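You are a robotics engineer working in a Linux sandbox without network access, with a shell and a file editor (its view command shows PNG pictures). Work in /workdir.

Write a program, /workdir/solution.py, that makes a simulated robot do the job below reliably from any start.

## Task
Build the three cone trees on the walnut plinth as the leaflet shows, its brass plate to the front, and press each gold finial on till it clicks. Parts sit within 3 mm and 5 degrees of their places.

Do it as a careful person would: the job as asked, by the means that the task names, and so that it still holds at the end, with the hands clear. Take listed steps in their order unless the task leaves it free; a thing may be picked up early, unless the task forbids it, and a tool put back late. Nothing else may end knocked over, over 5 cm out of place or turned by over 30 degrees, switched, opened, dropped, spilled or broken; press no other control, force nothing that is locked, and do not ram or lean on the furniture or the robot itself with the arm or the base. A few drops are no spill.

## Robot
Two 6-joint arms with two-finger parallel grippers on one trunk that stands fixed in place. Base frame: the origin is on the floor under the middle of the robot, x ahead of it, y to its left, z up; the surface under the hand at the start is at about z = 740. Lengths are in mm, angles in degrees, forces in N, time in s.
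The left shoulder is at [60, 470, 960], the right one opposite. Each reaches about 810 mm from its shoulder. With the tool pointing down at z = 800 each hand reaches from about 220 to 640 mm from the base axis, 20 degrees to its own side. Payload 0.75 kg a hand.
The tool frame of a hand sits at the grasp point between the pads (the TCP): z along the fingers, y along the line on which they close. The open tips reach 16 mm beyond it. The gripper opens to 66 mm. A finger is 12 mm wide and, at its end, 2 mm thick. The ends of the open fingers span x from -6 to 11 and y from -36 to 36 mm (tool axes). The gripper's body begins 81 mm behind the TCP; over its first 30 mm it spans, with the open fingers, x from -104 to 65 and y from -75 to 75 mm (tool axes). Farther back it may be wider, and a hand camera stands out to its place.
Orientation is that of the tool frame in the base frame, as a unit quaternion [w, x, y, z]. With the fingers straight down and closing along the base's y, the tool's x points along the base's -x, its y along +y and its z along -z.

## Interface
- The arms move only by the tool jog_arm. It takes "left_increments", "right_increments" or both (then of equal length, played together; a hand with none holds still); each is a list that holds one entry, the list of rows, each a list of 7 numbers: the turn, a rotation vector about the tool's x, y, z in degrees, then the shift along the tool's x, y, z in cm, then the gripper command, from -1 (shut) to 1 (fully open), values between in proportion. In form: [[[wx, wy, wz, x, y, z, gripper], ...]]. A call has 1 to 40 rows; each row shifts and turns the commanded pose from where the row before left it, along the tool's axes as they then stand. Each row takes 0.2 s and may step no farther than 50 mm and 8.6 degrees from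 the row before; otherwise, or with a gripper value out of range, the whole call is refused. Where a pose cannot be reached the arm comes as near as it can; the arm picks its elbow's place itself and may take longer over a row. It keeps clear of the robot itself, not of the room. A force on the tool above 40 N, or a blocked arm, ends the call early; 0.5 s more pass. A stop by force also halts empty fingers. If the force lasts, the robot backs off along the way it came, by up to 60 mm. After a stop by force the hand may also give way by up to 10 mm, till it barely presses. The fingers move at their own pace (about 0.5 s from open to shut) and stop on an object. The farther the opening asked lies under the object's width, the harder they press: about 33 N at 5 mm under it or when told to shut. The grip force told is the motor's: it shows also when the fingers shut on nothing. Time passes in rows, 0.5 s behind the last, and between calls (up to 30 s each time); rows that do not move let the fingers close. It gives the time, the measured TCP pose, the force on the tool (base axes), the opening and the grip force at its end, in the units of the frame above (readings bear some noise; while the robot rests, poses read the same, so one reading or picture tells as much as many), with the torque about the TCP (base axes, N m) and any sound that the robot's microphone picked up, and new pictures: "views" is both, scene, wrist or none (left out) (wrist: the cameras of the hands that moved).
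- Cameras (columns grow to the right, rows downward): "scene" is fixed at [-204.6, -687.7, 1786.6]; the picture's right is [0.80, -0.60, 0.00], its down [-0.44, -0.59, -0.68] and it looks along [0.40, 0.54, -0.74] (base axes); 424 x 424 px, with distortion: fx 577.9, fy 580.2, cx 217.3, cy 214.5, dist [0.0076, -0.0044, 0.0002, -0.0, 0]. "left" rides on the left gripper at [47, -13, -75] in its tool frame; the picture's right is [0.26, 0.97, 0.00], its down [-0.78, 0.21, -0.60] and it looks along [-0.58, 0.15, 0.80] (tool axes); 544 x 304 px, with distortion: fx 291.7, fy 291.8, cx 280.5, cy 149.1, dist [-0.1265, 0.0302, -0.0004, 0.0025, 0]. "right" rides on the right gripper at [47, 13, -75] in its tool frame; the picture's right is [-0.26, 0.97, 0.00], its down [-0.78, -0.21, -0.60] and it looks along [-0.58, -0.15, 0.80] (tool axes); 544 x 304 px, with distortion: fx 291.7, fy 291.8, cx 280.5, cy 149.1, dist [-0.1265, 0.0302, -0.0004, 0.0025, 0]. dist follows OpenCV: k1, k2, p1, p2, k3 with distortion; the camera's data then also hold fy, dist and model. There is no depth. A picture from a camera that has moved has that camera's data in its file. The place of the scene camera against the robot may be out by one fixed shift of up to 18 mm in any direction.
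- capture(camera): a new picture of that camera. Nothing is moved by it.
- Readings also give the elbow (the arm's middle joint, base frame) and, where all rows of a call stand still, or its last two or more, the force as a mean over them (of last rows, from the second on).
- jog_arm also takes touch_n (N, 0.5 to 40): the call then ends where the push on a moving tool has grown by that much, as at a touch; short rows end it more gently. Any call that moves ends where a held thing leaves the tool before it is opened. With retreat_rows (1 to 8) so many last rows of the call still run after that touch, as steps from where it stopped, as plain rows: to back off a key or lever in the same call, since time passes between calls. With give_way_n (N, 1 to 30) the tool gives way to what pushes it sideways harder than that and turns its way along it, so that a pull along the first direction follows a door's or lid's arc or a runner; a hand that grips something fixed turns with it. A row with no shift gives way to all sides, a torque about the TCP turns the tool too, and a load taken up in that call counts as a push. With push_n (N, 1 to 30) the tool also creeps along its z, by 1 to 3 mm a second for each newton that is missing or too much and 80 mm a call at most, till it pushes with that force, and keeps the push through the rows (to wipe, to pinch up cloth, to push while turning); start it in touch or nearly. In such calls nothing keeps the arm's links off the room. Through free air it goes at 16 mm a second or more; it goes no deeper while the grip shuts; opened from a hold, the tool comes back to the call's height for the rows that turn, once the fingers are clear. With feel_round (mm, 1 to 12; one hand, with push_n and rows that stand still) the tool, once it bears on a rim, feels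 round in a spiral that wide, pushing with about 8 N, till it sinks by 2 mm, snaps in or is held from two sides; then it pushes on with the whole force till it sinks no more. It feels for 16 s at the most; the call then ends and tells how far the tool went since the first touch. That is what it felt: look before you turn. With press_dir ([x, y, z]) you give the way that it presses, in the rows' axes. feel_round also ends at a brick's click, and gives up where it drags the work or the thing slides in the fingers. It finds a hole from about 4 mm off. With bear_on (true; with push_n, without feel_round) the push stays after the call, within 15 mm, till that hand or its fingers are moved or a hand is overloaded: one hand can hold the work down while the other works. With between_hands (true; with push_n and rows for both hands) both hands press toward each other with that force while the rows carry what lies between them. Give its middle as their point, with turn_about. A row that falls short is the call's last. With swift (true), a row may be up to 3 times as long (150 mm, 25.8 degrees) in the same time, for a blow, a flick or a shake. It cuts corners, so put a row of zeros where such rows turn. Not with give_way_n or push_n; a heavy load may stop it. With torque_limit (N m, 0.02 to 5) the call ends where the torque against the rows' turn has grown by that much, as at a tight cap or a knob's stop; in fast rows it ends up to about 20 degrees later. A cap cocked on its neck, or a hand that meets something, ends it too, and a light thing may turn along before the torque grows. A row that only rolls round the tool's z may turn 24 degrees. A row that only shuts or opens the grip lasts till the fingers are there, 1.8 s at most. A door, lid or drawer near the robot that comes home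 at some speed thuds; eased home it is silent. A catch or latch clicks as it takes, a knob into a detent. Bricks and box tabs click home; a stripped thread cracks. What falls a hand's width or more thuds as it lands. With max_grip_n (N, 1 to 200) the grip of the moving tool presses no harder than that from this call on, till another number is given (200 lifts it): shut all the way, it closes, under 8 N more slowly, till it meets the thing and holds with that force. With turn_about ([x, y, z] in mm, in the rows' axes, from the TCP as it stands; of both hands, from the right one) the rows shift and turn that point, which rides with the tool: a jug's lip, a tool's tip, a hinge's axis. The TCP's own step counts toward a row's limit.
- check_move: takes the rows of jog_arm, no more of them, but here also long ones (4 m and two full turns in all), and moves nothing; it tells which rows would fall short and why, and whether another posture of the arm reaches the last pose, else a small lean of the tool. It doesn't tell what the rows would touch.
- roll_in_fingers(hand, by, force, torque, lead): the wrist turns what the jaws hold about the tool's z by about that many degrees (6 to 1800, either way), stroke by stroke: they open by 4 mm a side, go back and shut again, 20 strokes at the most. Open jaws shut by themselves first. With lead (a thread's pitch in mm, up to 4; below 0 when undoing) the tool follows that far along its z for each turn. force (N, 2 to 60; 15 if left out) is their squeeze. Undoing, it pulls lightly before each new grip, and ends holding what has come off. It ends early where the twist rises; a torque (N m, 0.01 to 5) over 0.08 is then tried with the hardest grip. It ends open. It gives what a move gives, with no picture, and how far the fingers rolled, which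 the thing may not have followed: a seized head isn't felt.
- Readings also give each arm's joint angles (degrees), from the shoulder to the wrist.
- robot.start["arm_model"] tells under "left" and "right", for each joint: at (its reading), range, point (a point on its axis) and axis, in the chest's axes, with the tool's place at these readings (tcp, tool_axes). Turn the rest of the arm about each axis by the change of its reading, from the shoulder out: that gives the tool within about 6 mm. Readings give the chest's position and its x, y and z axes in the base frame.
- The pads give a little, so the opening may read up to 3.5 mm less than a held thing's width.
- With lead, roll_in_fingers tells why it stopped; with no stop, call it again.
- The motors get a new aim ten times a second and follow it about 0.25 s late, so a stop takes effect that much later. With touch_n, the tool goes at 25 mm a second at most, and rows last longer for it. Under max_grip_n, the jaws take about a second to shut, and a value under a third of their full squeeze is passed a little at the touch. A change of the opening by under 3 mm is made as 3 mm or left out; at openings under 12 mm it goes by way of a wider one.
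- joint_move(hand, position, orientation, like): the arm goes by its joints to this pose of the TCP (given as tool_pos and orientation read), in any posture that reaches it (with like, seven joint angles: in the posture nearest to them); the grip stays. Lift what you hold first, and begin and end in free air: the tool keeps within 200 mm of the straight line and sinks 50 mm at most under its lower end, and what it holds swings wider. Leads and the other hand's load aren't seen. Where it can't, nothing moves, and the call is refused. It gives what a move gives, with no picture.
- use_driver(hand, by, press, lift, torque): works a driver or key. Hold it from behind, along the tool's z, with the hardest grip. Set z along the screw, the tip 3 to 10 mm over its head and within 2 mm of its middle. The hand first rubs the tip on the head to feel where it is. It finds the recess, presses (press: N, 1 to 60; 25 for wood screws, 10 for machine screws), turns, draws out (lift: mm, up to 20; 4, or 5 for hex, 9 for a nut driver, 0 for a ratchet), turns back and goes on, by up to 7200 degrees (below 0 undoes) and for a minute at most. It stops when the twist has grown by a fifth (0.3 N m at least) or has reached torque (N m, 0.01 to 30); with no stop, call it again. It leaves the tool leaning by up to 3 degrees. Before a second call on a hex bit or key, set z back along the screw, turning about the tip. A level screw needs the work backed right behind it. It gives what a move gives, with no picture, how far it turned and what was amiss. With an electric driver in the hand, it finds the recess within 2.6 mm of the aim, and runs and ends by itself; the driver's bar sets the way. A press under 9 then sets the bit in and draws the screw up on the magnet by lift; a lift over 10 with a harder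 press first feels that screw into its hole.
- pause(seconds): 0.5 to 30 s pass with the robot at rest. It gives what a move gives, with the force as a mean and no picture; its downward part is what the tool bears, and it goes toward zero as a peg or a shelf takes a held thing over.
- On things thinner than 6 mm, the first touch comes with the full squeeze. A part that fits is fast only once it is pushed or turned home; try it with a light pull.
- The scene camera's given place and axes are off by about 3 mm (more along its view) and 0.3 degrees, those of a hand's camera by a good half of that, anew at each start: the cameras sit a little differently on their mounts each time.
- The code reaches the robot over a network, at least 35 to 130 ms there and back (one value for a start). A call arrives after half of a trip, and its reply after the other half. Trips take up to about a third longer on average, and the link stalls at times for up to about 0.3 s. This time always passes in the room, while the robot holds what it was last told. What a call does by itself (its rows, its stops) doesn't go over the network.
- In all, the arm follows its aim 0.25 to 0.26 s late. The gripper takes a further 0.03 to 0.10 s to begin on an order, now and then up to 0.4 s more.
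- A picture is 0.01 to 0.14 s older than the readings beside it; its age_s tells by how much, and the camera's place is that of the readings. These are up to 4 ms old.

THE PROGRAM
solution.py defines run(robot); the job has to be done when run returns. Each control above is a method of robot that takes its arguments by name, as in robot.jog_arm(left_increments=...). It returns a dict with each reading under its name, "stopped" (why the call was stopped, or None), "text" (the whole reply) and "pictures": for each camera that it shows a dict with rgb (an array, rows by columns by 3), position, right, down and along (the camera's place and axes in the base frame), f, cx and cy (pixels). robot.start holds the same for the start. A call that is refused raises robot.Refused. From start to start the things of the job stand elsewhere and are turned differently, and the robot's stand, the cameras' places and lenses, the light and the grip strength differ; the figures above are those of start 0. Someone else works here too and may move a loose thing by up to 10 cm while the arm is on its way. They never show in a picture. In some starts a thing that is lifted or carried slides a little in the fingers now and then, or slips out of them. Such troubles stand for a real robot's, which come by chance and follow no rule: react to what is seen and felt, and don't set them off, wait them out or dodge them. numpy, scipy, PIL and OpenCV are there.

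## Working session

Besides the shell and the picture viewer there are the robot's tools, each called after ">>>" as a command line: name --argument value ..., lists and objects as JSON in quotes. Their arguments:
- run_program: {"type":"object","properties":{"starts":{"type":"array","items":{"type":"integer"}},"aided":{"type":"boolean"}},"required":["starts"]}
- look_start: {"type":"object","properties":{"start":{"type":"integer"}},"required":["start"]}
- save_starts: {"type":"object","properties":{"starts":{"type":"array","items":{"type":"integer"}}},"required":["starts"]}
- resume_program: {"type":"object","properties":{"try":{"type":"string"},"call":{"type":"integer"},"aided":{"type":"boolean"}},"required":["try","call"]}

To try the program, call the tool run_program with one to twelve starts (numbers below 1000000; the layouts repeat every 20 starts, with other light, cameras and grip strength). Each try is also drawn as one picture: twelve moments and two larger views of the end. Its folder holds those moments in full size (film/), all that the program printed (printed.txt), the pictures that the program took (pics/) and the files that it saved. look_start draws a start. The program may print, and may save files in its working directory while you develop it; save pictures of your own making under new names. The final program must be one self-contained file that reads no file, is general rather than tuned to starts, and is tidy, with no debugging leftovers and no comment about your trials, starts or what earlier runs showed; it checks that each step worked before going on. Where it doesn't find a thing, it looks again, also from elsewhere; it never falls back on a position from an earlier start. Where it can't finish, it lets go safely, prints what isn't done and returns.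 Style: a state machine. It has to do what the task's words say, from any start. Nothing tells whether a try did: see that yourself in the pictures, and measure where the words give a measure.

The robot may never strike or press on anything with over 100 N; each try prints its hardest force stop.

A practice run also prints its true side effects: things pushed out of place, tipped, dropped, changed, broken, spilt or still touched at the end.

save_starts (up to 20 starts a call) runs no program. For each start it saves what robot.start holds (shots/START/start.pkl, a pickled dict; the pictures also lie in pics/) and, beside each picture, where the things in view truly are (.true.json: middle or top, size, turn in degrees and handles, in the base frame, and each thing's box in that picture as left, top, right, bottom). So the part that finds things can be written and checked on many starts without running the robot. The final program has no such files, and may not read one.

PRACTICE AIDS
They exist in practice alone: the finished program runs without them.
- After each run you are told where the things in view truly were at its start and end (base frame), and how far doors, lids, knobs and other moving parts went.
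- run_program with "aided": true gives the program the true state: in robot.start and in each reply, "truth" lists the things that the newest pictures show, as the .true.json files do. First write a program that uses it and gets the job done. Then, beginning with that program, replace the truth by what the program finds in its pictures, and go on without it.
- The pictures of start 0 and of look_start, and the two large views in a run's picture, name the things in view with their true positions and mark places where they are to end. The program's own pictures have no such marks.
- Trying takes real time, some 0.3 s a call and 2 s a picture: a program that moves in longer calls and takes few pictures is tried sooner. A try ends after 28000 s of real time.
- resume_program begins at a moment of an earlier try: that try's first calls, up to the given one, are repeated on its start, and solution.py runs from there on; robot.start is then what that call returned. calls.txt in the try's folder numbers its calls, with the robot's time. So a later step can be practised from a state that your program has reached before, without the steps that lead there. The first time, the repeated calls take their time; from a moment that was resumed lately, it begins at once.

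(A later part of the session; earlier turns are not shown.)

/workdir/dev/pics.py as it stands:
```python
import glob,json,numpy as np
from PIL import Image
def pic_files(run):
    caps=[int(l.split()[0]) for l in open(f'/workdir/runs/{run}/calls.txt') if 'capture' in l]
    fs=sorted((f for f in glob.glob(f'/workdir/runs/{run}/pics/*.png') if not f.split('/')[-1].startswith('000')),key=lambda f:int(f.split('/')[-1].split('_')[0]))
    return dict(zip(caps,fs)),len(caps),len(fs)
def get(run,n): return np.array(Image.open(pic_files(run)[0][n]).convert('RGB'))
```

```bash
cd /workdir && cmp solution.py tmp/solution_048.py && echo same
cat > dev/timeline.py <<'EOF'
import sys; sys.path.insert(0,'/workdir/dev')
from pics import *
run,lo=sys.argv[1],int(sys.argv[2]); hi=int(sys.argv[3]) if len(sys.argv)>3 else 9999
m,_,_=pic_files(run)
L=[l.split() for l in open(f'/workdir/runs/{run}/calls.txt')]
s=run
for a,b in zip(L,L[1:]):
    n=int(b[0])
    if not lo<=n<hi: continue
    if n%20==0: s+=f'\n{n}: '
    s+=('L ' if 'left' in m[n].split('/')[-1] else 'R ') if b[-1]=='capture' else f'{float(b[1])-float(a[1]):.1f} '
print(s)
EOF
python3 dev/timeline.py 049_start5002 760 1020; python3 dev/timeline.py 049_start91210 720 900; cat dev/expU.py; ls runs | grep 044
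```

```text
same
049_start5002
760: 0.8 1.8 1.8 R 4.4 R 0.8 0.9 1.0 1.0 1.0 0.9 1.0 1.0 1.0 1.0 0.7 0.8 1.0 1.4 
780: 1.9 R 3.2 R 2.8 R 4.6 1.2 R 1.4 0.9 0.8 0.8 1.8 1.7 R 4.2 R 0.9 1.0 
800: 0.7 0.8 0.8 0.7 0.8 0.8 0.8 0.9 1.1 1.0 1.0 1.0 1.1 0.9 1.4 1.9 R 3.6 2.0 R 
820: 1.8 0.8 0.7 0.8 1.0 2.6 1.0 1.4 2.1 R 3.6 R 2.2 R 7.4 1.2 R 1.4 1.0 0.8 
840: 0.7 1.8 1.8 R 7.1 R 0.8 0.8 0.8 0.7 0.8 0.8 0.8 0.8 0.9 1.0 1.0 1.0 0.9 1.2 
860: 0.8 1.4 1.9 R 5.0 4.9 1.0 L 1.8 0.7 0.8 0.8 1.0 1.8 1.2 1.1 1.8 5.0 1.8 L 
880: 2.6 L 3.6 L 4.2 L 2.6 L 1.8 L 2.2 L 2.6 L 2.7 L 3.6 L 2.6 L 
900: 4.8 1.8 R 2.6 R 3.6 R 4.2 R 2.6 R 1.8 R 2.4 R 2.8 R 2.6 R 3.6 
920: R 2.6 R 4.8 L 5.0 L 3.0 L 5.3 5.0 R 2.6 R 5.9 0.9 R 1.4 1.0 0.8 
940: 0.7 1.8 1.8 R 6.3 R 0.9 0.8 0.8 0.8 0.7 0.8 0.8 1.0 0.9 1.2 0.8 2.0 2.0 R 
960: 5.6 1.8 L 2.6 L 3.6 L 4.2 L 2.6 L 1.8 L 2.4 L 2.6 L 2.6 L 3.6 
980: L 2.6 L 4.8 1.8 R 2.6 R 3.6 R 4.2 R 2.6 R 1.8 R 2.4 R 2.8 R 
1000: 2.6 R 3.6 R 2.7 R 4.8 11.3 1.0 1.4 1.0 0.7 0.8 2.2 0.8 0.7 1.0 0.9 0.8 0.7 
049_start91210
720: 5.1 L 0.9 1.0 1.0 0.9 1.0 1.0 0.9 1.0 1.0 0.7 0.8 0.7 0.8 1.0 1.4 1.9 L 5.9 
740: 5.1 R 2.6 R 4.9 1.1 R 1.4 0.9 0.8 0.8 0.7 0.8 1.7 1.8 R 4.6 R 0.8 0.8 
760: 0.7 0.8 0.8 0.7 0.8 0.7 1.0 1.0 0.9 1.0 0.9 1.4 0.8 1.3 2.0 R 3.7 R 2.6 R 
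780: 4.0 1.0 R 1.4 1.0 0.7 0.8 1.7 1.8 R 3.5 R 0.9 0.8 0.8 0.8 0.7 1.0 0.8 1.0 
800: 0.9 1.2 1.0 0.9 1.2 0.8 1.3 2.0 R 3.5 1.2 R 1.8 0.8 0.7 0.8 1.0 2.6 0.9 1.4 
820: 2.1 R 4.8 R 2.6 R 6.5 1.2 R 1.4 1.0 0.7 0.8 1.7 1.8 R 5.9 R 0.8 0.8 
840: 0.7 0.8 0.8 0.7 0.8 0.8 0.9 1.0 1.2 0.9 1.0 1.0 1.1 1.4 0.7 1.4 2.0 R 6.2 4.0 
860: 1.0 L 1.8 0.8 0.8 0.7 1.0 2.1 1.2 1.1 4.2 1.8 L 2.6 L 3.6 L 4.2 L 2.6 
880: L 1.8 L 2.4 L 2.8 L 2.6 L 3.6 L 2.6 L 4.7 1.8 R 2.6 R 3.6 R 
def ramp(hold, seat, top, tag):
    hand = hold.hand; place, contact = hold.tool_place(seat), hold.load.pose.at(hold.kind.grip)
    log('RAMP', tag, 'lean %.0f' % angle_between(-hold.rot[:, 2], UP), 'q', hand.q, 'at', hold.pose().foot - seat, hand.opening)
    for f in np.arange(2, top + 1, 2.0):
        if hand.clicked or hold.pose().foot[2] < seat[2] - 4 - 3 * (tag == 'wedge'): break
        t0 = time.perf_counter(); hand.push(hold.rot, place, contact, [f - 1, f])
        log('  STEP', f, hold.pose().foot - seat, np.array(hand.reply[hand.name + '_force']), hand.opening, hand.reply[hand.name + '_grasp_force'], hand.heard, 'wall %.2f' % (time.perf_counter() - t0))
    print(tag[0], 'L%.0f' % angle_between(-hold.rot[:, 2], UP), f - 2, hand.clicked, end='; ')
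    hand.relax()
def seen(hand, seat):
    hand.look(); log('  SEE', [(t['name'].split()[-1], t['centre'], t['tilt']) for t in DEV['rec'].truth if np.linalg.norm((t['centre'] - seat)[:2]) < 25])
_mate = Job.mate
def mate(j):
    nxt = _mate(j); hold = j.hold; hand = hold.hand
    if hold.kind.role != 'finial': return nxt
    seat = j.scene.way_onto(j.move.tree)[0].foot
    hold.sink(hold.pose().foot * [1, 1, 0] + (seat[2] + 5) * UP, seat + 2 * UP, 2.5, 2)
    DEV['nf'] = DEV.get('nf', 0) + 1
    if DEV['nf'] < 3: ramp(hold, seat, 24, 'plain'); seen(hand, seat)
    if not hand.clicked:
        hand.set_opening(34, rest=3)
        axis = UP @ hold.rot
        hold.load.pose = Pose(np.array([3.5, 0, 21.0]) - 12 * axis, axis)
        hold.move(seat + 4 * UP); hold.centre(seat + 1.5 * UP); seen(hand, seat)
        hand.set_opening(16, rest=4)
        ramp(hold, seat, 28, 'wedge'); seen(hand, seat)
    return nxt
Job.mate = mate
044_start100
044_start101
044_start103
044_start104
044_start106
044_start111
044_start114
044_start44
```

View /workdir/runs/049_start91210/film.png

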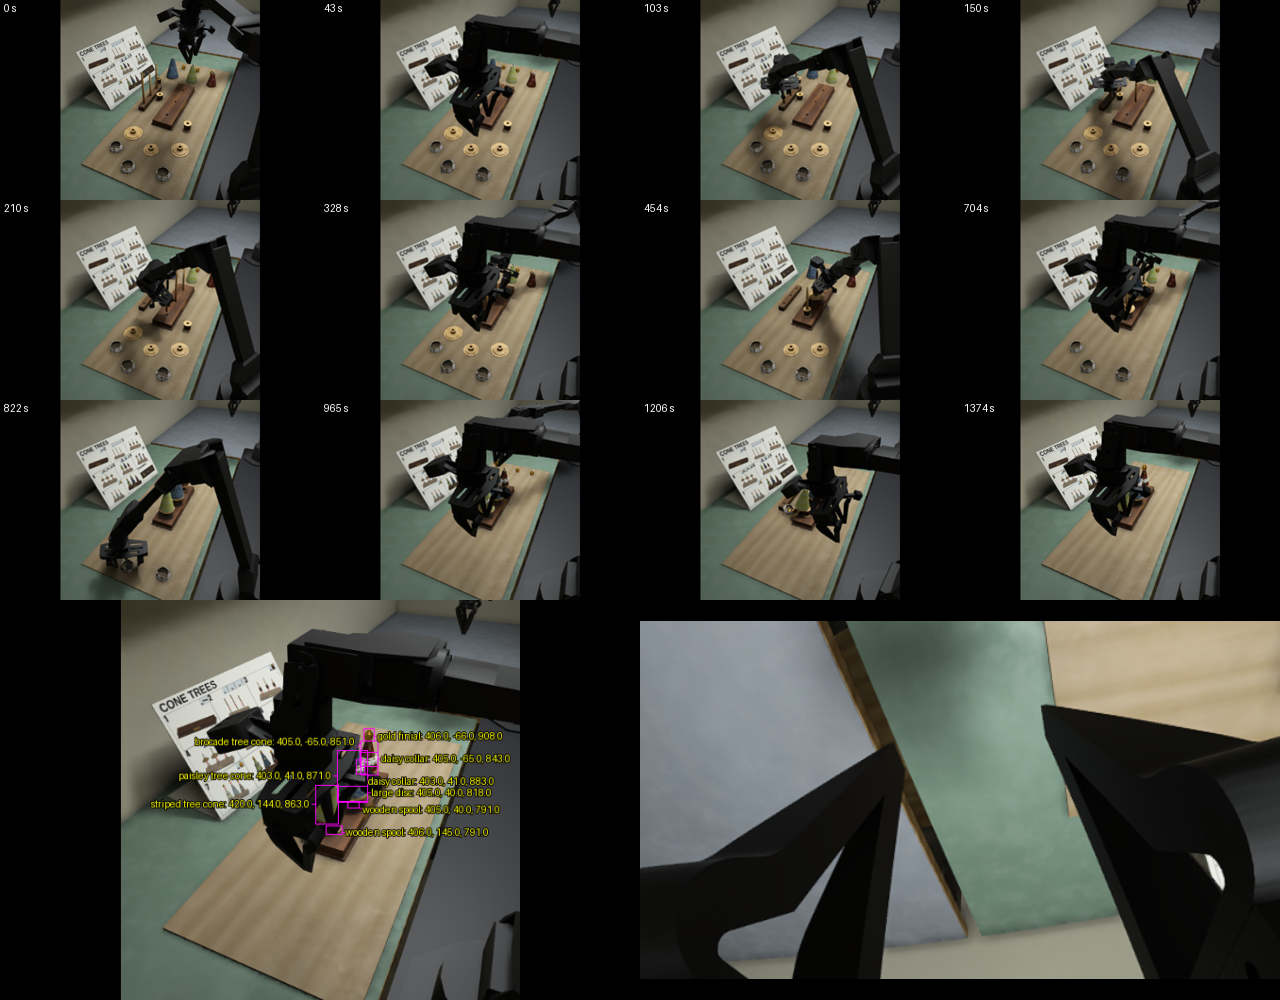

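```bash
cd /workdir && python3 - <<'EOF'
import glob,re
for f in sorted(glob.glob('runs/044_*/log.txt')):
    print(f)
    on=False;s=''
    for l in open(f):
        if 'RAMP' in l:
            on='wedge' in l
            if on: print(' ',l.strip()[:150])
        elif on and 'STEP' in l:
            v=[float(x) for x in re.findall(r'-?\d+\.?\d*',l.split('STEP')[1])]
            s+=f"{v[0]:.0f}:({v[1]:.0f},{v[2]:.0f},{v[3]:.1f}){v[6]:.0f}N o{v[7]} g{v[8]:.0f}{' SNAP' if 'snap' in l else ''} | "
        elif on and ('SEE' in l or 'rouble' in l or 'stop' in l):
            print('    ',s); s=''; print('    ',l.strip()[:170]); on=False
EOF
```

```text
runs/044_start100/log.txt
  RAMP wedge lean 35 q [57.6 15.9 93.7 -2.4 35.4  5.7] at [ 0.  -1.6  2.2] 16.6
     2:(-2,-0,-2.2)1N o13.7 g0 | 4:(-3,-3,-10.3)4N o16.6 g0 | 
     SEE [('rod', [358.0, -7.0, 848.0], 2), ('finial', [360.0, -4.0, 949.0], 2)]
runs/044_start101/log.txt
  RAMP wedge lean 54 q [ 68.4  46.6  56.1 -51.6  85.   99.2] at [-0.1 -0.1  0.3] 21.0
     2:(0,-1,-0.2)10N o21.0 g25 | 4:(-2,0,-3.7)13N o21.0 g26 | 6:(-7,1,-10.3)15N o21.3 g26 | 
     SEE [('rod', [399.0, -4.0, 838.0], 2), ('finial', [396.0, -2.0, 927.0], 2)]
  RAMP wedge lean 55 q [ 69.   46.8  56.1 -52.4  85.6  99.6] at [-0.2  0.3  2.2] 16.2
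     2:(-4,-0,-7.0)2N o16.2 g0 | 
     SEE [('rod', [404.0, -6.0, 838.0], 2), ('finial', [406.0, -7.0, 929.0], 2)]
runs/044_start103/log.txt
  RAMP wedge lean 11 q [42.1 30.3 71.7  0.2 68.2 -3.7] at [0.6 0.7 6.7] 16.7
     2:(-2,-3,0.3)-1N o16.4 g0 SNAP | 
     SEE [('rod', [455.0, -108.0, 828.0], 3)]
runs/044_start104/log.txt
  RAMP wedge lean 10 q [ 49.5  31.4  70.6   0.6  68.9 -22.9] at [-0.3 -0.6  1.2] 18.4
     2:(1,-0,0.9)8N o18.2 g8 | 4:(1,-0,0.8)9N o18.2 g8 | 6:(2,-1,0.7)10N o18.2 g8 | 8:(1,-2,-0.4)12N o18.6 g9 | 10:(2,-3,-0.5)17N o18.8 g10 | 12:(2,-3,-1.4)18N o19.2 g11 | 14:(1,-4,-2.5)16N o19.8 g12 | 16:(1,-5,-3.7)22N o20.2 g13 | 18:(1,-6,-4.9)24N o20.4 g13 SNAP | 
     SEE [('rod', [405.0, -67.0, 827.0], 2)]
  RAMP wedge lean 54 q [ 69.8  46.6  56.  -50.2  37.6  61.9] at [0.3 0.7 3.9] 16.4
     2:(-1,-1,-2.1)3N o16.4 g0 | 4:(-3,-3,-15.8)2N o16.4 g0 | 
     SEE [('rod', [405.0, 145.0, 838.0], 0)]
runs/044_start106/log.txt
  RAMP wedge lean 18 q [52.9 33.6 60.3 -1.5 69.9  2.6] at [0.1 0.1 4.5] 15.7
     2:(-0,-1,-0.3)2N o15.7 g0 | 4:(-1,-1,-8.0)4N o15.7 g0 | 
     SEE [('rod', [407.0, -6.0, 848.0], 4), ('finial', [413.0, 0.0, 949.0], 10)]
  RAMP wedge lean 10 q [45.3 24.3 82.7 -0.2 65.1 -5.4] at [-1.4 -0.   0.3] 19.2
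     2:(-1,-0,0.2)7N o19.2 g13 | 4:(-1,-0,0.1)9N o19.2 g14 | 6:(-1,-1,0.0)11N o19.2 g14 | 8:(-2,-1,-0.1)13N o19.2 g14 | 10:(-1,-1,-0.2)19N o19.2 g14 | 12:(-0,-2,-0.7)17N o19.2 g14 | 14:(-1,-4,-1.3)17N o19.4 g15 | 
     !! 277 stopped in row 2 (right hand): the force on the tool passed its limit at 40 N (the readings are from after the stop); the commanded pose is now the measured one ['
  RAMP wedge lean 55 q [ 52.   35.8  76.3  51.   28.7 -61.5] at [-0.4  0.3  1.4] 16.2
     2:(-0,-2,-3.5)2N o16.2 g0 | 4:(1,-4,-9.7)9N o16.2 g0 | 
     SEE [('rod', [403.0, 96.0, 838.0], 2)]
runs/044_start111/log.txt
  RAMP wedge lean 70 q [ 77.3  55.7  48.  -72.8  46.3  91.9] at [-0.6  0.2  1.5] 16.1
     2:(-2,-1,-7.1)2N o16.1 g0 | 
     SEE [('rod', [357.0, 195.0, 838.0], 2), ('finial', [360.0, 198.0, 929.0], 2)]
runs/044_start114/log.txt
  RAMP wedge lean 18 q [57.  26.1 72.6  0.3 63.4 -2.8] at [0.7 0.  3. ] 18.3
     2:(0,0,2.7)7N o18.3 g8 | 4:(0,0,2.6)10N o18.3 g8 | 6:(-0,-0,0.5)15N o19.1 g11 | 8:(-0,-0,0.3)16N o18.7 g12 | 10:(-1,-1,-0.6)17N o19.1 g13 | 
     !! 218 stopped in row 2 (right hand): the held thing left the tool; the commanded pose is now the measured one []
  RAMP wedge lean 35 q [61.7 35.1 67.   3.2 43.9 -5.6] at [-1.2 -1.7  0.6] 16.0
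     2:(-2,-1,-3.3)3N o16.0 g0 | 4:(-3,-4,-11.6)4N o16.0 g0 | 
     SEE [('rod', [355.0, 97.0, 838.0], 2)]
runs/044_start44/log.txt
  RAMP wedge lean 10 q [ 49.9  30.9  71.4  -0.5  67.5 -16.3] at [-0.1 -0.2  2.6] 18.2
     2:(0,-1,2.6)4N o18.2 g15 | 4:(-0,-1,2.5)6N o18.2 g15 | 6:(-0,-2,2.1)9N o18.2 g15 | 8:(0,-2,2.0)14N o18.2 g15 | 10:(-0,-2,1.8)15N o18.2 g15 | 12:(-0,-3,1.9)17N o18.2 g15 | 14:(0,-4,1.2)18N o18.2 g15 | 
     !! 244 stopped in row 2 (right hand): the force on the tool passed its limit at 40 N (the readings are from after the stop); the commanded pose is now the measured one ['
  RAMP wedge lean 54 q [ 69.7  47.   55.7 -49.3  37.9  61.3] at [-0.6 -0.8  0.3] 16.1
     2:(-1,-1,-4.7)4N o16.1 g0 | 4:(-2,-2,-16.4)3N o16.1 g0 | 
     SEE [('rod', [406.0, 146.0, 838.0], 2)]
```

```bash
cd /workdir && cat dev/wrap.py; cat dev/expW.py; cat dev/tape.py; cat dev/held.py; cat resume.sh
```

```text
# ===== development wrapper (not part of the final program)
import pickle, time, traceback, sys
np.set_printoptions(precision=1, suppress=True, linewidth=170)
LOGF = None
def log(*a): print(*a, file=LOGF, flush=True)
class Recorder:
    def __init__(s, robot):
        s.robot, s.start, s.Refused, s.n, s.t = robot, robot.start, robot.Refused, 0, 0
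        s.f = open('tape0000.pkl', 'wb'); pickle.dump(dict(robot.start), s.f); s.truth = []
    def __getattr__(s, name):
        def call(**k):
            r = getattr(s.robot, name)(**k); s.n += 1; s.t = r.get('t', s.t)
            if s.f.tell() > 33e6: s.f = open('tape%04d.pkl' % s.n, 'wb')
            pickle.dump((name, k, dict(r)), s.f); s.f.flush()
            if name == 'capture': s.truth = r.get('truth') or []
            odd = [l for l in r['text'].split('\n') if l.startswith('heard') or 'reach' in l]
            if r.get('stopped') or odd: log('      !!', s.n, r.get('stopped'), odd)
            return r
        return call
DEV = {}
def wrap(owner, name, after=None, before=None):
    fn = getattr(owner, name) if not isinstance(owner, dict) else owner[name]
    def w(*a, **k):
        if before: before(*a, **k)
        r = fn(*a, **k)
        if after: after(r, *a, **k)
        return r
    w.__name__ = name
    if isinstance(owner, dict): owner[name] = w
    else: setattr(owner, name, w)
def tilt(p): return angle_between(p.axis, UP)
def near_truth(name, P):
    T = [t for t in DEV['rec'].truth if name.split()[-1] in t['name']]
    if not T: return ''
    t = min(T, key=lambda t: np.linalg.norm(np.array(t['centre']) - P)); return f"T{t['centre']} {t['tilt']}"
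def instrument():
    rec = lambda: DEV['rec']
    for n in [n for n in ('calibrate survey choose approach grasp carry sight mate leave release recover set_aside abandon finish press inspect straighten').split() if hasattr(Job, n)]:
        wrap(Job, n, before=lambda j, n=n: log(f'[{rec().n} t{rec().t:.0f} c{time.process_time():.0f}] {n}'))
    def chosen(r, j):
        m = j.move
        if m: log('   ==', m.hand.name, ('press ' if r.__name__ == 'press' else '') + m.part.kind.name, m.part.pose.foot, 'tilt %.0f' % tilt(m.part.pose), '->', m.tree, m.rest and (m.rest.foot, m.rest.axis), 'lean %.0f' % angle_between(-m.rot[:, 2], m.part.pose.axis), 'q', m.hand.kin.joints(m.rot, grip_pose(j.scene, m.part, m.rot)[0]))
    wrap(Job, 'choose', after=chosen, before=lambda j: open('state_%d.pkl' % rec().n, 'wb').write(freeze(j)))
    def stock(r, s, plan, held=None): log('   stock', len(s.loose), [(p.kind.name.split()[0][:5], *p.pose.foot.round().astype(int).tolist(), round(tilt(p.pose))) for p in s.loose], 'holes', s.holes.ravel())
    wrap(Scene, 'take_stock', after=stock)
    wrap(Job, 'review', before=lambda j: j.tours and log('   REVIEW', *[(p.middle() - h)[:2] for h, t in zip(j.scene.holes, j.scene.trees) for p in (t[3], t[5])]))
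    wrap(Job, 'plan_nudge', after=lambda m, j, tree, part: log('   NUDGE', m.hand.name, part.kind.name, tree, 'lean %.0f' % angle_between(-m.rot[:, 2], UP)))
    FITS = open('fits.pkl', 'wb')
    wrap(HandView, '__init__', after=lambda r, v, *a: setattr(v, 'n', rec().n))
    def record(who, r, shape, guess, views, spread, pivot):
        name = next((k.name for st in LEAFLET for k in st if k.shape is shape), None) or next(k for k, v in globals().items() if v is shape)
        vs = [(v.n, v.rot, v.eye, [(a, b, [x.corners.astype('f4') for x in c]) for a, b, c in v.screens], v.tool) for v in views]
        pickle.dump(dict(who=who, name=name, n=rec().n, guess=(guess.foot, guess.axis), spread=spread, pivot=pivot, views=vs, pose=(r[0].foot, r[0].axis), support=r[1], truth=rec().truth), FITS); FITS.flush()
    def fitted(r, shape, guess, views, spread, pivot=0.0):
        who = sys._getframe(2).f_code.co_name
        if who == 'look' and spread is IN_HAND: record(who, r, shape, guess, views, spread, pivot)
        if who in ('resting_pose', 'find_rods', '<listcomp>', '<genexpr>', 'look', 'fit_finial', 'find_fallen'): return
        record(who, r, shape, guess, views, spread, pivot)
        log('   fit', who, 'd', r[0].at(pivot) - guess.at(pivot), 'foot', r[0].foot, 'tilt %.1f sup %.2f' % (tilt(r[0]), r[1]), near_truth(DEV['job'].move.part.kind.name, r[0].foot) if DEV['job'].move else '')
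    wrap(globals(), 'fit_pose', after=fitted)
    def looked(r, h):
        p = h.load.pose; log('   held', rec().n, p.at(h.kind.grip), 'lean %.1f side %.1f' % (np.degrees(np.arctan2(-p.axis[0], -p.axis[2])), np.degrees(p.axis[1])), 'open', h.hand.opening, 'mid', h.pose().at(h.kind.shape.height / 2), near_truth(h.kind.name, h.pose().foot))
    wrap(Hold, 'look', after=looked)
    def held(r, h, hand, part): log('   grip', h.gripped.at(h.kind.grip), 'lean %.1f' % np.degrees(np.arctan2(-h.gripped.axis[0], -h.gripped.axis[2])), 'open', hand.opening, 'y off %.1f' % part.pose.within(*hand.pose()).at(h.kind.grip)[1])
    wrap(Hold, '__init__', after=held)
    def moved(r, h, foot, **k): DEV.setdefault('mv', []).append((foot[2], h.pose().foot - foot))
    wrap(Hold, 'move', after=moved)
    def flush(tag):
        def f(r, h, *a, **k): log('     ', tag, rec().n, r if r is not None else '', ' '.join('%.0f:(%.1f %.1f %.1f)' % (z, *e) for z, e in DEV.pop('mv', [])))
        return f
    wrap(Hold, 'sink', after=flush('sink')); wrap(Hold, 'centre', after=flush('centre'))
    wrap(globals(), 'collar_on', after=lambda r, cone, views: log('   collar %.1f %.2f' % ((r[0].foot - cone.top())[2], r[1])))
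    def pushed(r, hand, rot, pos, contact, force): log('      push', max(force), 'z %.1f' % (hand.pose()[1] + hand.pose()[0] @ contact)[2], hand.pose()[1] + hand.pose()[0] @ contact - pos - rot @ contact, np.array(hand.reply[hand.name + '_force']), hand.opening)
    wrap(Hand, 'push', after=pushed)
    def travelled(r, hand, corners, *a, **k):
        if DEV['job'].scene: log('      go', hand.name, len(corners), hand.q, 'miss', hand.pose()[1] - hand.kin.pose(corners[-1])[1])
    wrap(Hand, 'travel', after=travelled)
    wrap(Scene, 'sits', after=lambda r, s, tree, part, views: log('   book', tree, part.kind.name, r, len(views)))
    wrap(Trouble, '__init__', before=lambda s, *a: log('   TROUBLE', rec().n, *a))
    wrap(Job, '__init__', before=lambda j, r: DEV.update(job=j))
import io, base64, zlib
def freeze(job):
    class P(pickle.Pickler):
        def persistent_id(s, o):
            if o is DEV['rec']: return ('robot',)
            if isinstance(o, Kind): return ('kind',) + next((i, k) for i, st in enumerate(LEAFLET) for k, x in enumerate(st) if x is o)
            if isinstance(o, type) and o.__name__ in ('Job Hand Kinematics Scene Block Part Pose Move').split(): return ('cls', o.__name__)
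            if isinstance(o, dict) and 'text' in o or isinstance(o, View): return ('none',)
    f = io.BytesIO(); d = {k: v for k, v in job.__dict__.items() if k not in ('move', 'hold')}; P(f).dump(d); return f.getvalue()
def thaw(data):
    class U(pickle.Unpickler):
        def persistent_load(s, p):
            return {'robot': lambda: DEV['rec'], 'kind': lambda: LEAFLET[p[1]][p[2]], 'cls': lambda: globals()[p[1]], 'none': lambda: None}[p[0]]()
    return U(io.BytesIO(data)).load()
RESUME = None
def real_run(robot):
    job = Job(robot)
    if RESUME:
        job.__dict__.update(thaw(zlib.decompress(base64.b64decode(RESUME[1])))); robot.n = RESUME[0]
        for h in job.hands: h.read(robot.start) if h.name + '_opening' in robot.start else None; h.look()
        job.calibrate = job.choose
    job.run()
def run(robot):
    global LOGF
    LOGF = open('log.txt', 'w'); DEV['rec'] = Recorder(robot); instrument()
    try: real_run(DEV['rec'])
    except Exception:
        log(traceback.format_exc()); print(traceback.format_exc()[-200:])
    s = DEV['job'].scene
    print('built', [len(t) for t in s.trees] if s else None, 'calls', DEV['rec'].n, 'cpu %.0f' % time.process_time(), 'MB', __import__('resource').getrusage(0).ru_maxrss // 1024)
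def stack(hand, K):
    Y = DEV['job'].scene.holes[K]
    return sorted((t for t in hand.reply['truth'] if np.hypot(*(t['centre'] - Y)[:2]) < 50 and t['centre'][2] > 780), key=lambda t: t['centre'][2])
def tell(hand, K, tag):
    log('   ' + tag, ' '.join('%s(%.0f,%.0f,%.0f t%d y%.0f)' % (t['name'].split()[-1][:3], *t['centre'], t['tilt'], t['yaw']) for t in stack(hand, K)))
def base(hand, K):
    T = [t for t in stack(hand, K) if 'disc' in t['name'] or 'spool' in t['name']]
    return np.mean([t['centre'] for t in T], 0) * [1, 1, 0] if T else np.zeros(3)
def real_run(robot):
    seed = int(abs(robot.start['left_tool_pos'][0] * 10 + robot.start['right_tool_pos'][1] * 10)); K = seed % 3; rng = np.random.default_rng(seed + 1)
    one_tree(K); log('TREE', K)
    _mate = Job.mate
    def mate(j):
        nxt = _mate(j); hold = j.hold; hand = hold.hand
        if hold.kind.role != 'finial': return nxt
        seat = j.scene.way_onto(K)[0].foot
        hold.sink(hold.pose().foot * [1, 1, 0] + (seat[2] + 5) * UP, seat + 2 * UP, 2.5, 2); show(K)
        place, contact = hold.tool_place(seat), hold.load.pose.at(hold.kind.grip)
        for n in range(7):
            off = 6 * heading(rng.uniform(0, 360)) * (n < 6); log('HELD', n, off)
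            try: hand.push(hold.rot, place + off, contact, [1, 2, 2, 2, 2])
            except Trouble as t:
                print('held', n, str(t)[-130:-95], hand.heard); show(K); raise Done
            tell(hand, K, 'H')
            if hand.heard: print('held', n, hand.heard)
        return nxt
    Job.mate = mate
    _choose = Job.choose
    def choose(j):
        j.scene.clicked.clear(); DEV['was'] = j.move and j.move.hand.clicked and j.move.part.kind.role == 'finial'; return _choose(j)
    Job.choose = choose
    def bear(hand, rot, pos, contact):
        hand.clicked = bool(DEV['was'])
        log('BEAR', rot[:, 1], pos + rot @ contact); show(K); hand.slide(rot, pos + 4 * UP); b0 = base(hand, K)
        n = post = 0
        while post < 14 and n < 64:
            force = 17 if hand.clicked else 2 + n // 4
            off = 7 * heading(rng.uniform(0, 360)); log('PULSE', n, force, hand.clicked, off @ rot)
            at = pos + base(hand, K) - b0
            try:
                hand.push(rot, at, contact, [1, 1.5])
                hand.push(rot, at + off, contact, force * np.array([0.5, 1, 1, 1])); tell(hand, K, 'P'); heard = hand.heard
                hand.push(rot, at, contact, [force / 2, 1, 1]); heard += hand.heard
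                hand.slide(rot, at + 5 * UP, free=False); tell(hand, K, 'R'); heard += hand.heard
            except Trouble as t:
                print(n, force, hand.clicked, str(t)[-130:-85], hand.heard); tell(hand, K, 'X')
                if 'thud' in hand.heard or 'at 4' not in str(t): raise Done
                hand.slide(rot, at + 4 * UP); heard = ''
            if heard: print(n, force, heard)
            n += 1; post += hand.clicked
        raise Done
    Hand.bear_down = bear
    try: Job(robot).run()
    except Done: pass
import pickle,glob,numpy as np
def tape(d):
    R=[]
    for f in sorted(glob.glob(d+'/tape*.pkl')):
        with open(f,'rb') as h:
            while True:
                try:
                    x=pickle.load(h)
                    if isinstance(x,tuple): x[2].pop('pictures',None)
                    R.append(x)
                except Exception: break
    return R
def near(r, hand):
    P=np.array(r[hand+'_tool_pos']); T=[t for t in r.get('truth') or [] if 'fin' in t['name'] and t['centre'][2]>890]
    if not T: return []
    c=min(T,key=lambda t:np.linalg.norm((t['centre']-P)[:2]))['centre']
    return sorted((t for t in r['truth'] if np.hypot(*(np.array(t['centre'])-c)[:2])<40),key=lambda t:t['centre'][2])
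def fmt(T): return ' '.join('%s(%.0f,%.0f,%.0f t%d y%.0f)' % (t['name'].split()[-1][:3], *t['centre'], t['tilt'], t['yaw']) for t in T)
import re,glob,sys
tot={'mate':[0,0],'press':[0,0]}
for f in sorted(glob.glob(f'/workdir/runs/{sys.argv[1]}*/log.txt')):
    print(f.split('/')[-2][4:],end=''); st=None; seq=[]; lean=''; notes=''
    def flush():
        global seq,notes
        if seq or 'snap' in notes:
            if st in tot: tot[st][0]+='snap' in notes; tot[st][1]+=1
            print('\n  ',st[0]+lean,' '.join('%.0f:%.1f(%.0f,%.0f)%.0fN o%s'%s for s in (seq[:1]+seq[-2:] if len(seq)>3 else seq)),notes,end='')
        elif notes: print('\n  ',st,notes,end='')
        seq=[]; notes=''
    for l in open(f):
        if l.startswith('['): flush(); st=l.split()[-1]
        m=re.search(r'== .* lean (\d+)',l)
        if m: lean=m[1]
        m=re.match(r' +push (\S+) z \S+ \[(.*?)\] \[(.*?)\] (\S+)',l)
        if m: e=[float(x) for x in m[2].split()]; seq.append((float(m[1]),e[2],e[0],e[1],float(m[3].split()[2]),m[4]))
        if '!!' in l: notes+=l.split('!!')[1].strip()[:90]+' '
    print()
print(tot)
#!/bin/bash
# resume.sh RUN CALL : builds a solution.py that goes on from that run's state at that call
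cd /workdir; ./build.sh
python3 -c "
import glob,zlib,base64
d=open(glob.glob('runs/$1*/state_$2.pkl')[0],'rb').read()
open('solution.py','a').write('RESUME = ($2, %r)\n'%base64.b64encode(zlib.compress(d)))"
```

```bash
cd /workdir && ls -d runs/02[4-7]_*; grep -n "def press" -A32 runs/026_start61/solution.py | grep -v "^--" | cut -c1-170 | head -80; grep -n "def bear_down" -A22 runs/026_start61/solution.py | cut -c1-170; grep -n "^PRESS\|^PUSH" runs/026_start61/solution.py
```

```text
runs/024_start43
runs/024_start48
runs/024_start50
runs/024_start51
runs/024_start52
runs/024_start56
runs/025_start41
runs/025_start42
runs/025_start43
runs/025_start44
runs/025_start45
runs/025_start48
runs/025_start52
runs/025_start56
runs/026_start43
runs/026_start45
runs/026_start52
runs/026_start61
runs/026_start70
runs/026_start76
runs/027_start45
1465:def press_pose(finial, rot):
1466-    return finial.pose.at(BALL) - rot @ PRESSED_BALL
1467-
1468-
1469-def planned_load(kind, lean):
1470-    """A part as it would sit in the fingers, in the tool's axes."""
1471-    axis = UP @ attitude(0, lean)
1472-    return Part(kind, Pose([PAD_MIDDLE, 0, kind.depth] - kind.grip * axis, axis))
1473-
1474-
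1475-def best_pick(kin, things, scene, part, lean):
1476-    """The cost of the best way to pick a part up, with the tool's rotation and the fingers' opening."""
1477-    kind = part.kind
1478-    rots = frame_of(part.pose.axis) @ attitude(AZIMUTHS, lean)
1479-    places, raised = grip_pose(scene, part, rots)
1480-    ups, backs = np.array([0, 1, 0.6, 0])[:, None] * DESCENT, np.array([0, 0, 0.4, 1])[:, None] * STAND_OFF
1481-    ways = places[:, None] + ups * UP - backs * rots[:, None, :, 2]
1482-    others = [thing for thing in things if thing is not part]
1483-    if not part.stands() and part.bounds()[0][2] > PLINTH_TOP - 8:
1484-        others = [thing for thing in others if thing is not scene.plinth]
1485-    floor = TABLE_TOP - 3
1486-    lifts = places[:, None] + np.array([[0, 0, 20], [0, 0, LIFT]])
1487-    lifting = Space(kin, others, kind.width).along(rots[:, None], lifts, floor)[1]
1488-    picks = []
1489-    for opening, penalty in ((kind.opening, 0.0), (kind.width + 11, 2.5)):
1490-        q, gap = Space(kin, others, opening).along(rots[:, None], ways, floor)
1491-        own = Space(kin, [part], opening).along(rots[:, None], ways, floor)[1]
1492-        gap = np.where((own > 1.5) & (raised < 6.5), np.minimum(gap, lifting), -1)
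1493-        cost = way_cost(q, gap) + (raised / 2.5) ** 2 + penalty
1494-        picks.append((cost.min(), rots[cost.argmin()], opening))
1495-    return min(picks, key=lambda pick: pick[0])
1496-
1497-
2016:    def press(self):
2017-        """Presses a finial home with the fingertips."""
2018-        scene, move, hand, finial, rot = self.scene, self.move, self.move.hand, self.move.part, self.move.rot
2019-        self.park(self.other(hand))
2020-        self.go(hand, hand.joints(rot, press_pose(finial, rot) + OVER_FINIAL * UP))
2021-        hand.set_opening(move.opening)
2022-        scene.loose.append(scene.trees[move.tree].pop())
2023-        move.at_tree, hand.clicked = True, False
2024-        finial.pose, support = fit_pose(FINIAL, finial.pose, [hand.look()], (2.5, 2.5, 1, 1, 1, 0), BALL)
2025-        if support > LEAST_SUPPORT["finial"]:
2026-            place = press_pose(finial, rot)
2027-            hand.set_opening(PRESS_OPENING, rest=3)
2028-            for above in (11, 7, 4):
2029-                hand.slide(rot, place + above * UP)
2030-            hand.bear_down(rot, place, place[2] - 8)
2031-            hand.set_opening(move.opening, rest=3)
2032-            hand.slide(rot, place + OVER_FINIAL * UP, step=6.0, rest=1)
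2033-        return self.inspect
2034-
2035-    def back_off(self, hand):
2036-        """Takes a hand straight out of where it works: up if it holds a part, else open and backward."""
2037-        hand.send([], rest=3)
2038-        if self.hold and not self.hold.firm():
2039-            self.hold = None
2040-        if self.hold is None:
2041-            hand.set_opening(self.move.opening, rest=3)
2042-        rot, pos = hand.pose()
2043-        close = self.space(hand).room(hand.q[None])[0] < 12
2044-        if close and self.hold:
2045-            self.hold.rot, foot = rot, self.hold.pose().foot
2046-            tree = self.scene.threaded_on(Part(self.hold.kind, self.hold.pose()))
2047-            clear = BOARD_TOP + LIFT if tree is None else self.scene.way_onto(tree)[1][2] + HOVER
2048-            self.hold.rise(max(clear, foot[2] + 5))
1141:    def bear_down(self, rot, pos, lowest):
1142-        """Pushes straight down at a place, harder and harder, till it clicks or the tool gets that low."""
1143-        trim = np.zeros(6)
1144-        for force in np.arange(1.5, HARDEST_PUSH, 1.5):
1145-            self.push(rot, pos * [1, 1, 0] + self.pose()[1] * UP, force, trim)
1146-            place = self.pose()[1]
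1147-            stray = np.linalg.norm((place - pos)[:2])
1148-            if self.clicked or place[2] < lowest or stray > 8 or self.reply[self.name + "_force"][2] > HARDEST_PUSH:
1149-                break
1150-            if force < 5:
1151-                pos = (pos + place) / 2
1152-            share = 0.7 * (1 - 0.8 / max(stray, 0.8))
1153-            trim = 0.95 * trim + share * (self.joints(rot, pos * [1, 1, 0] + place * UP) - self.q)
1154-        self.relax()
1155-
1156-    def ease_to(self, aim):
1157-        last = self.q + self.lead
1158-        count = int(np.linalg.norm((aim - last) * JOINT_LEVERS) / 8) + 1
1159-        self.send(np.linspace(last, aim, count + 1)[1:])
1160-
1161-    def relax(self):
1162-        """Stops pushing on whatever the tool touches."""
1163-        self.ease_to(self.q)
1441:PRESS_OPENING = 16.0
1443:PRESSED_BALL = np.array([4.0, 0.0, 25.5])
```

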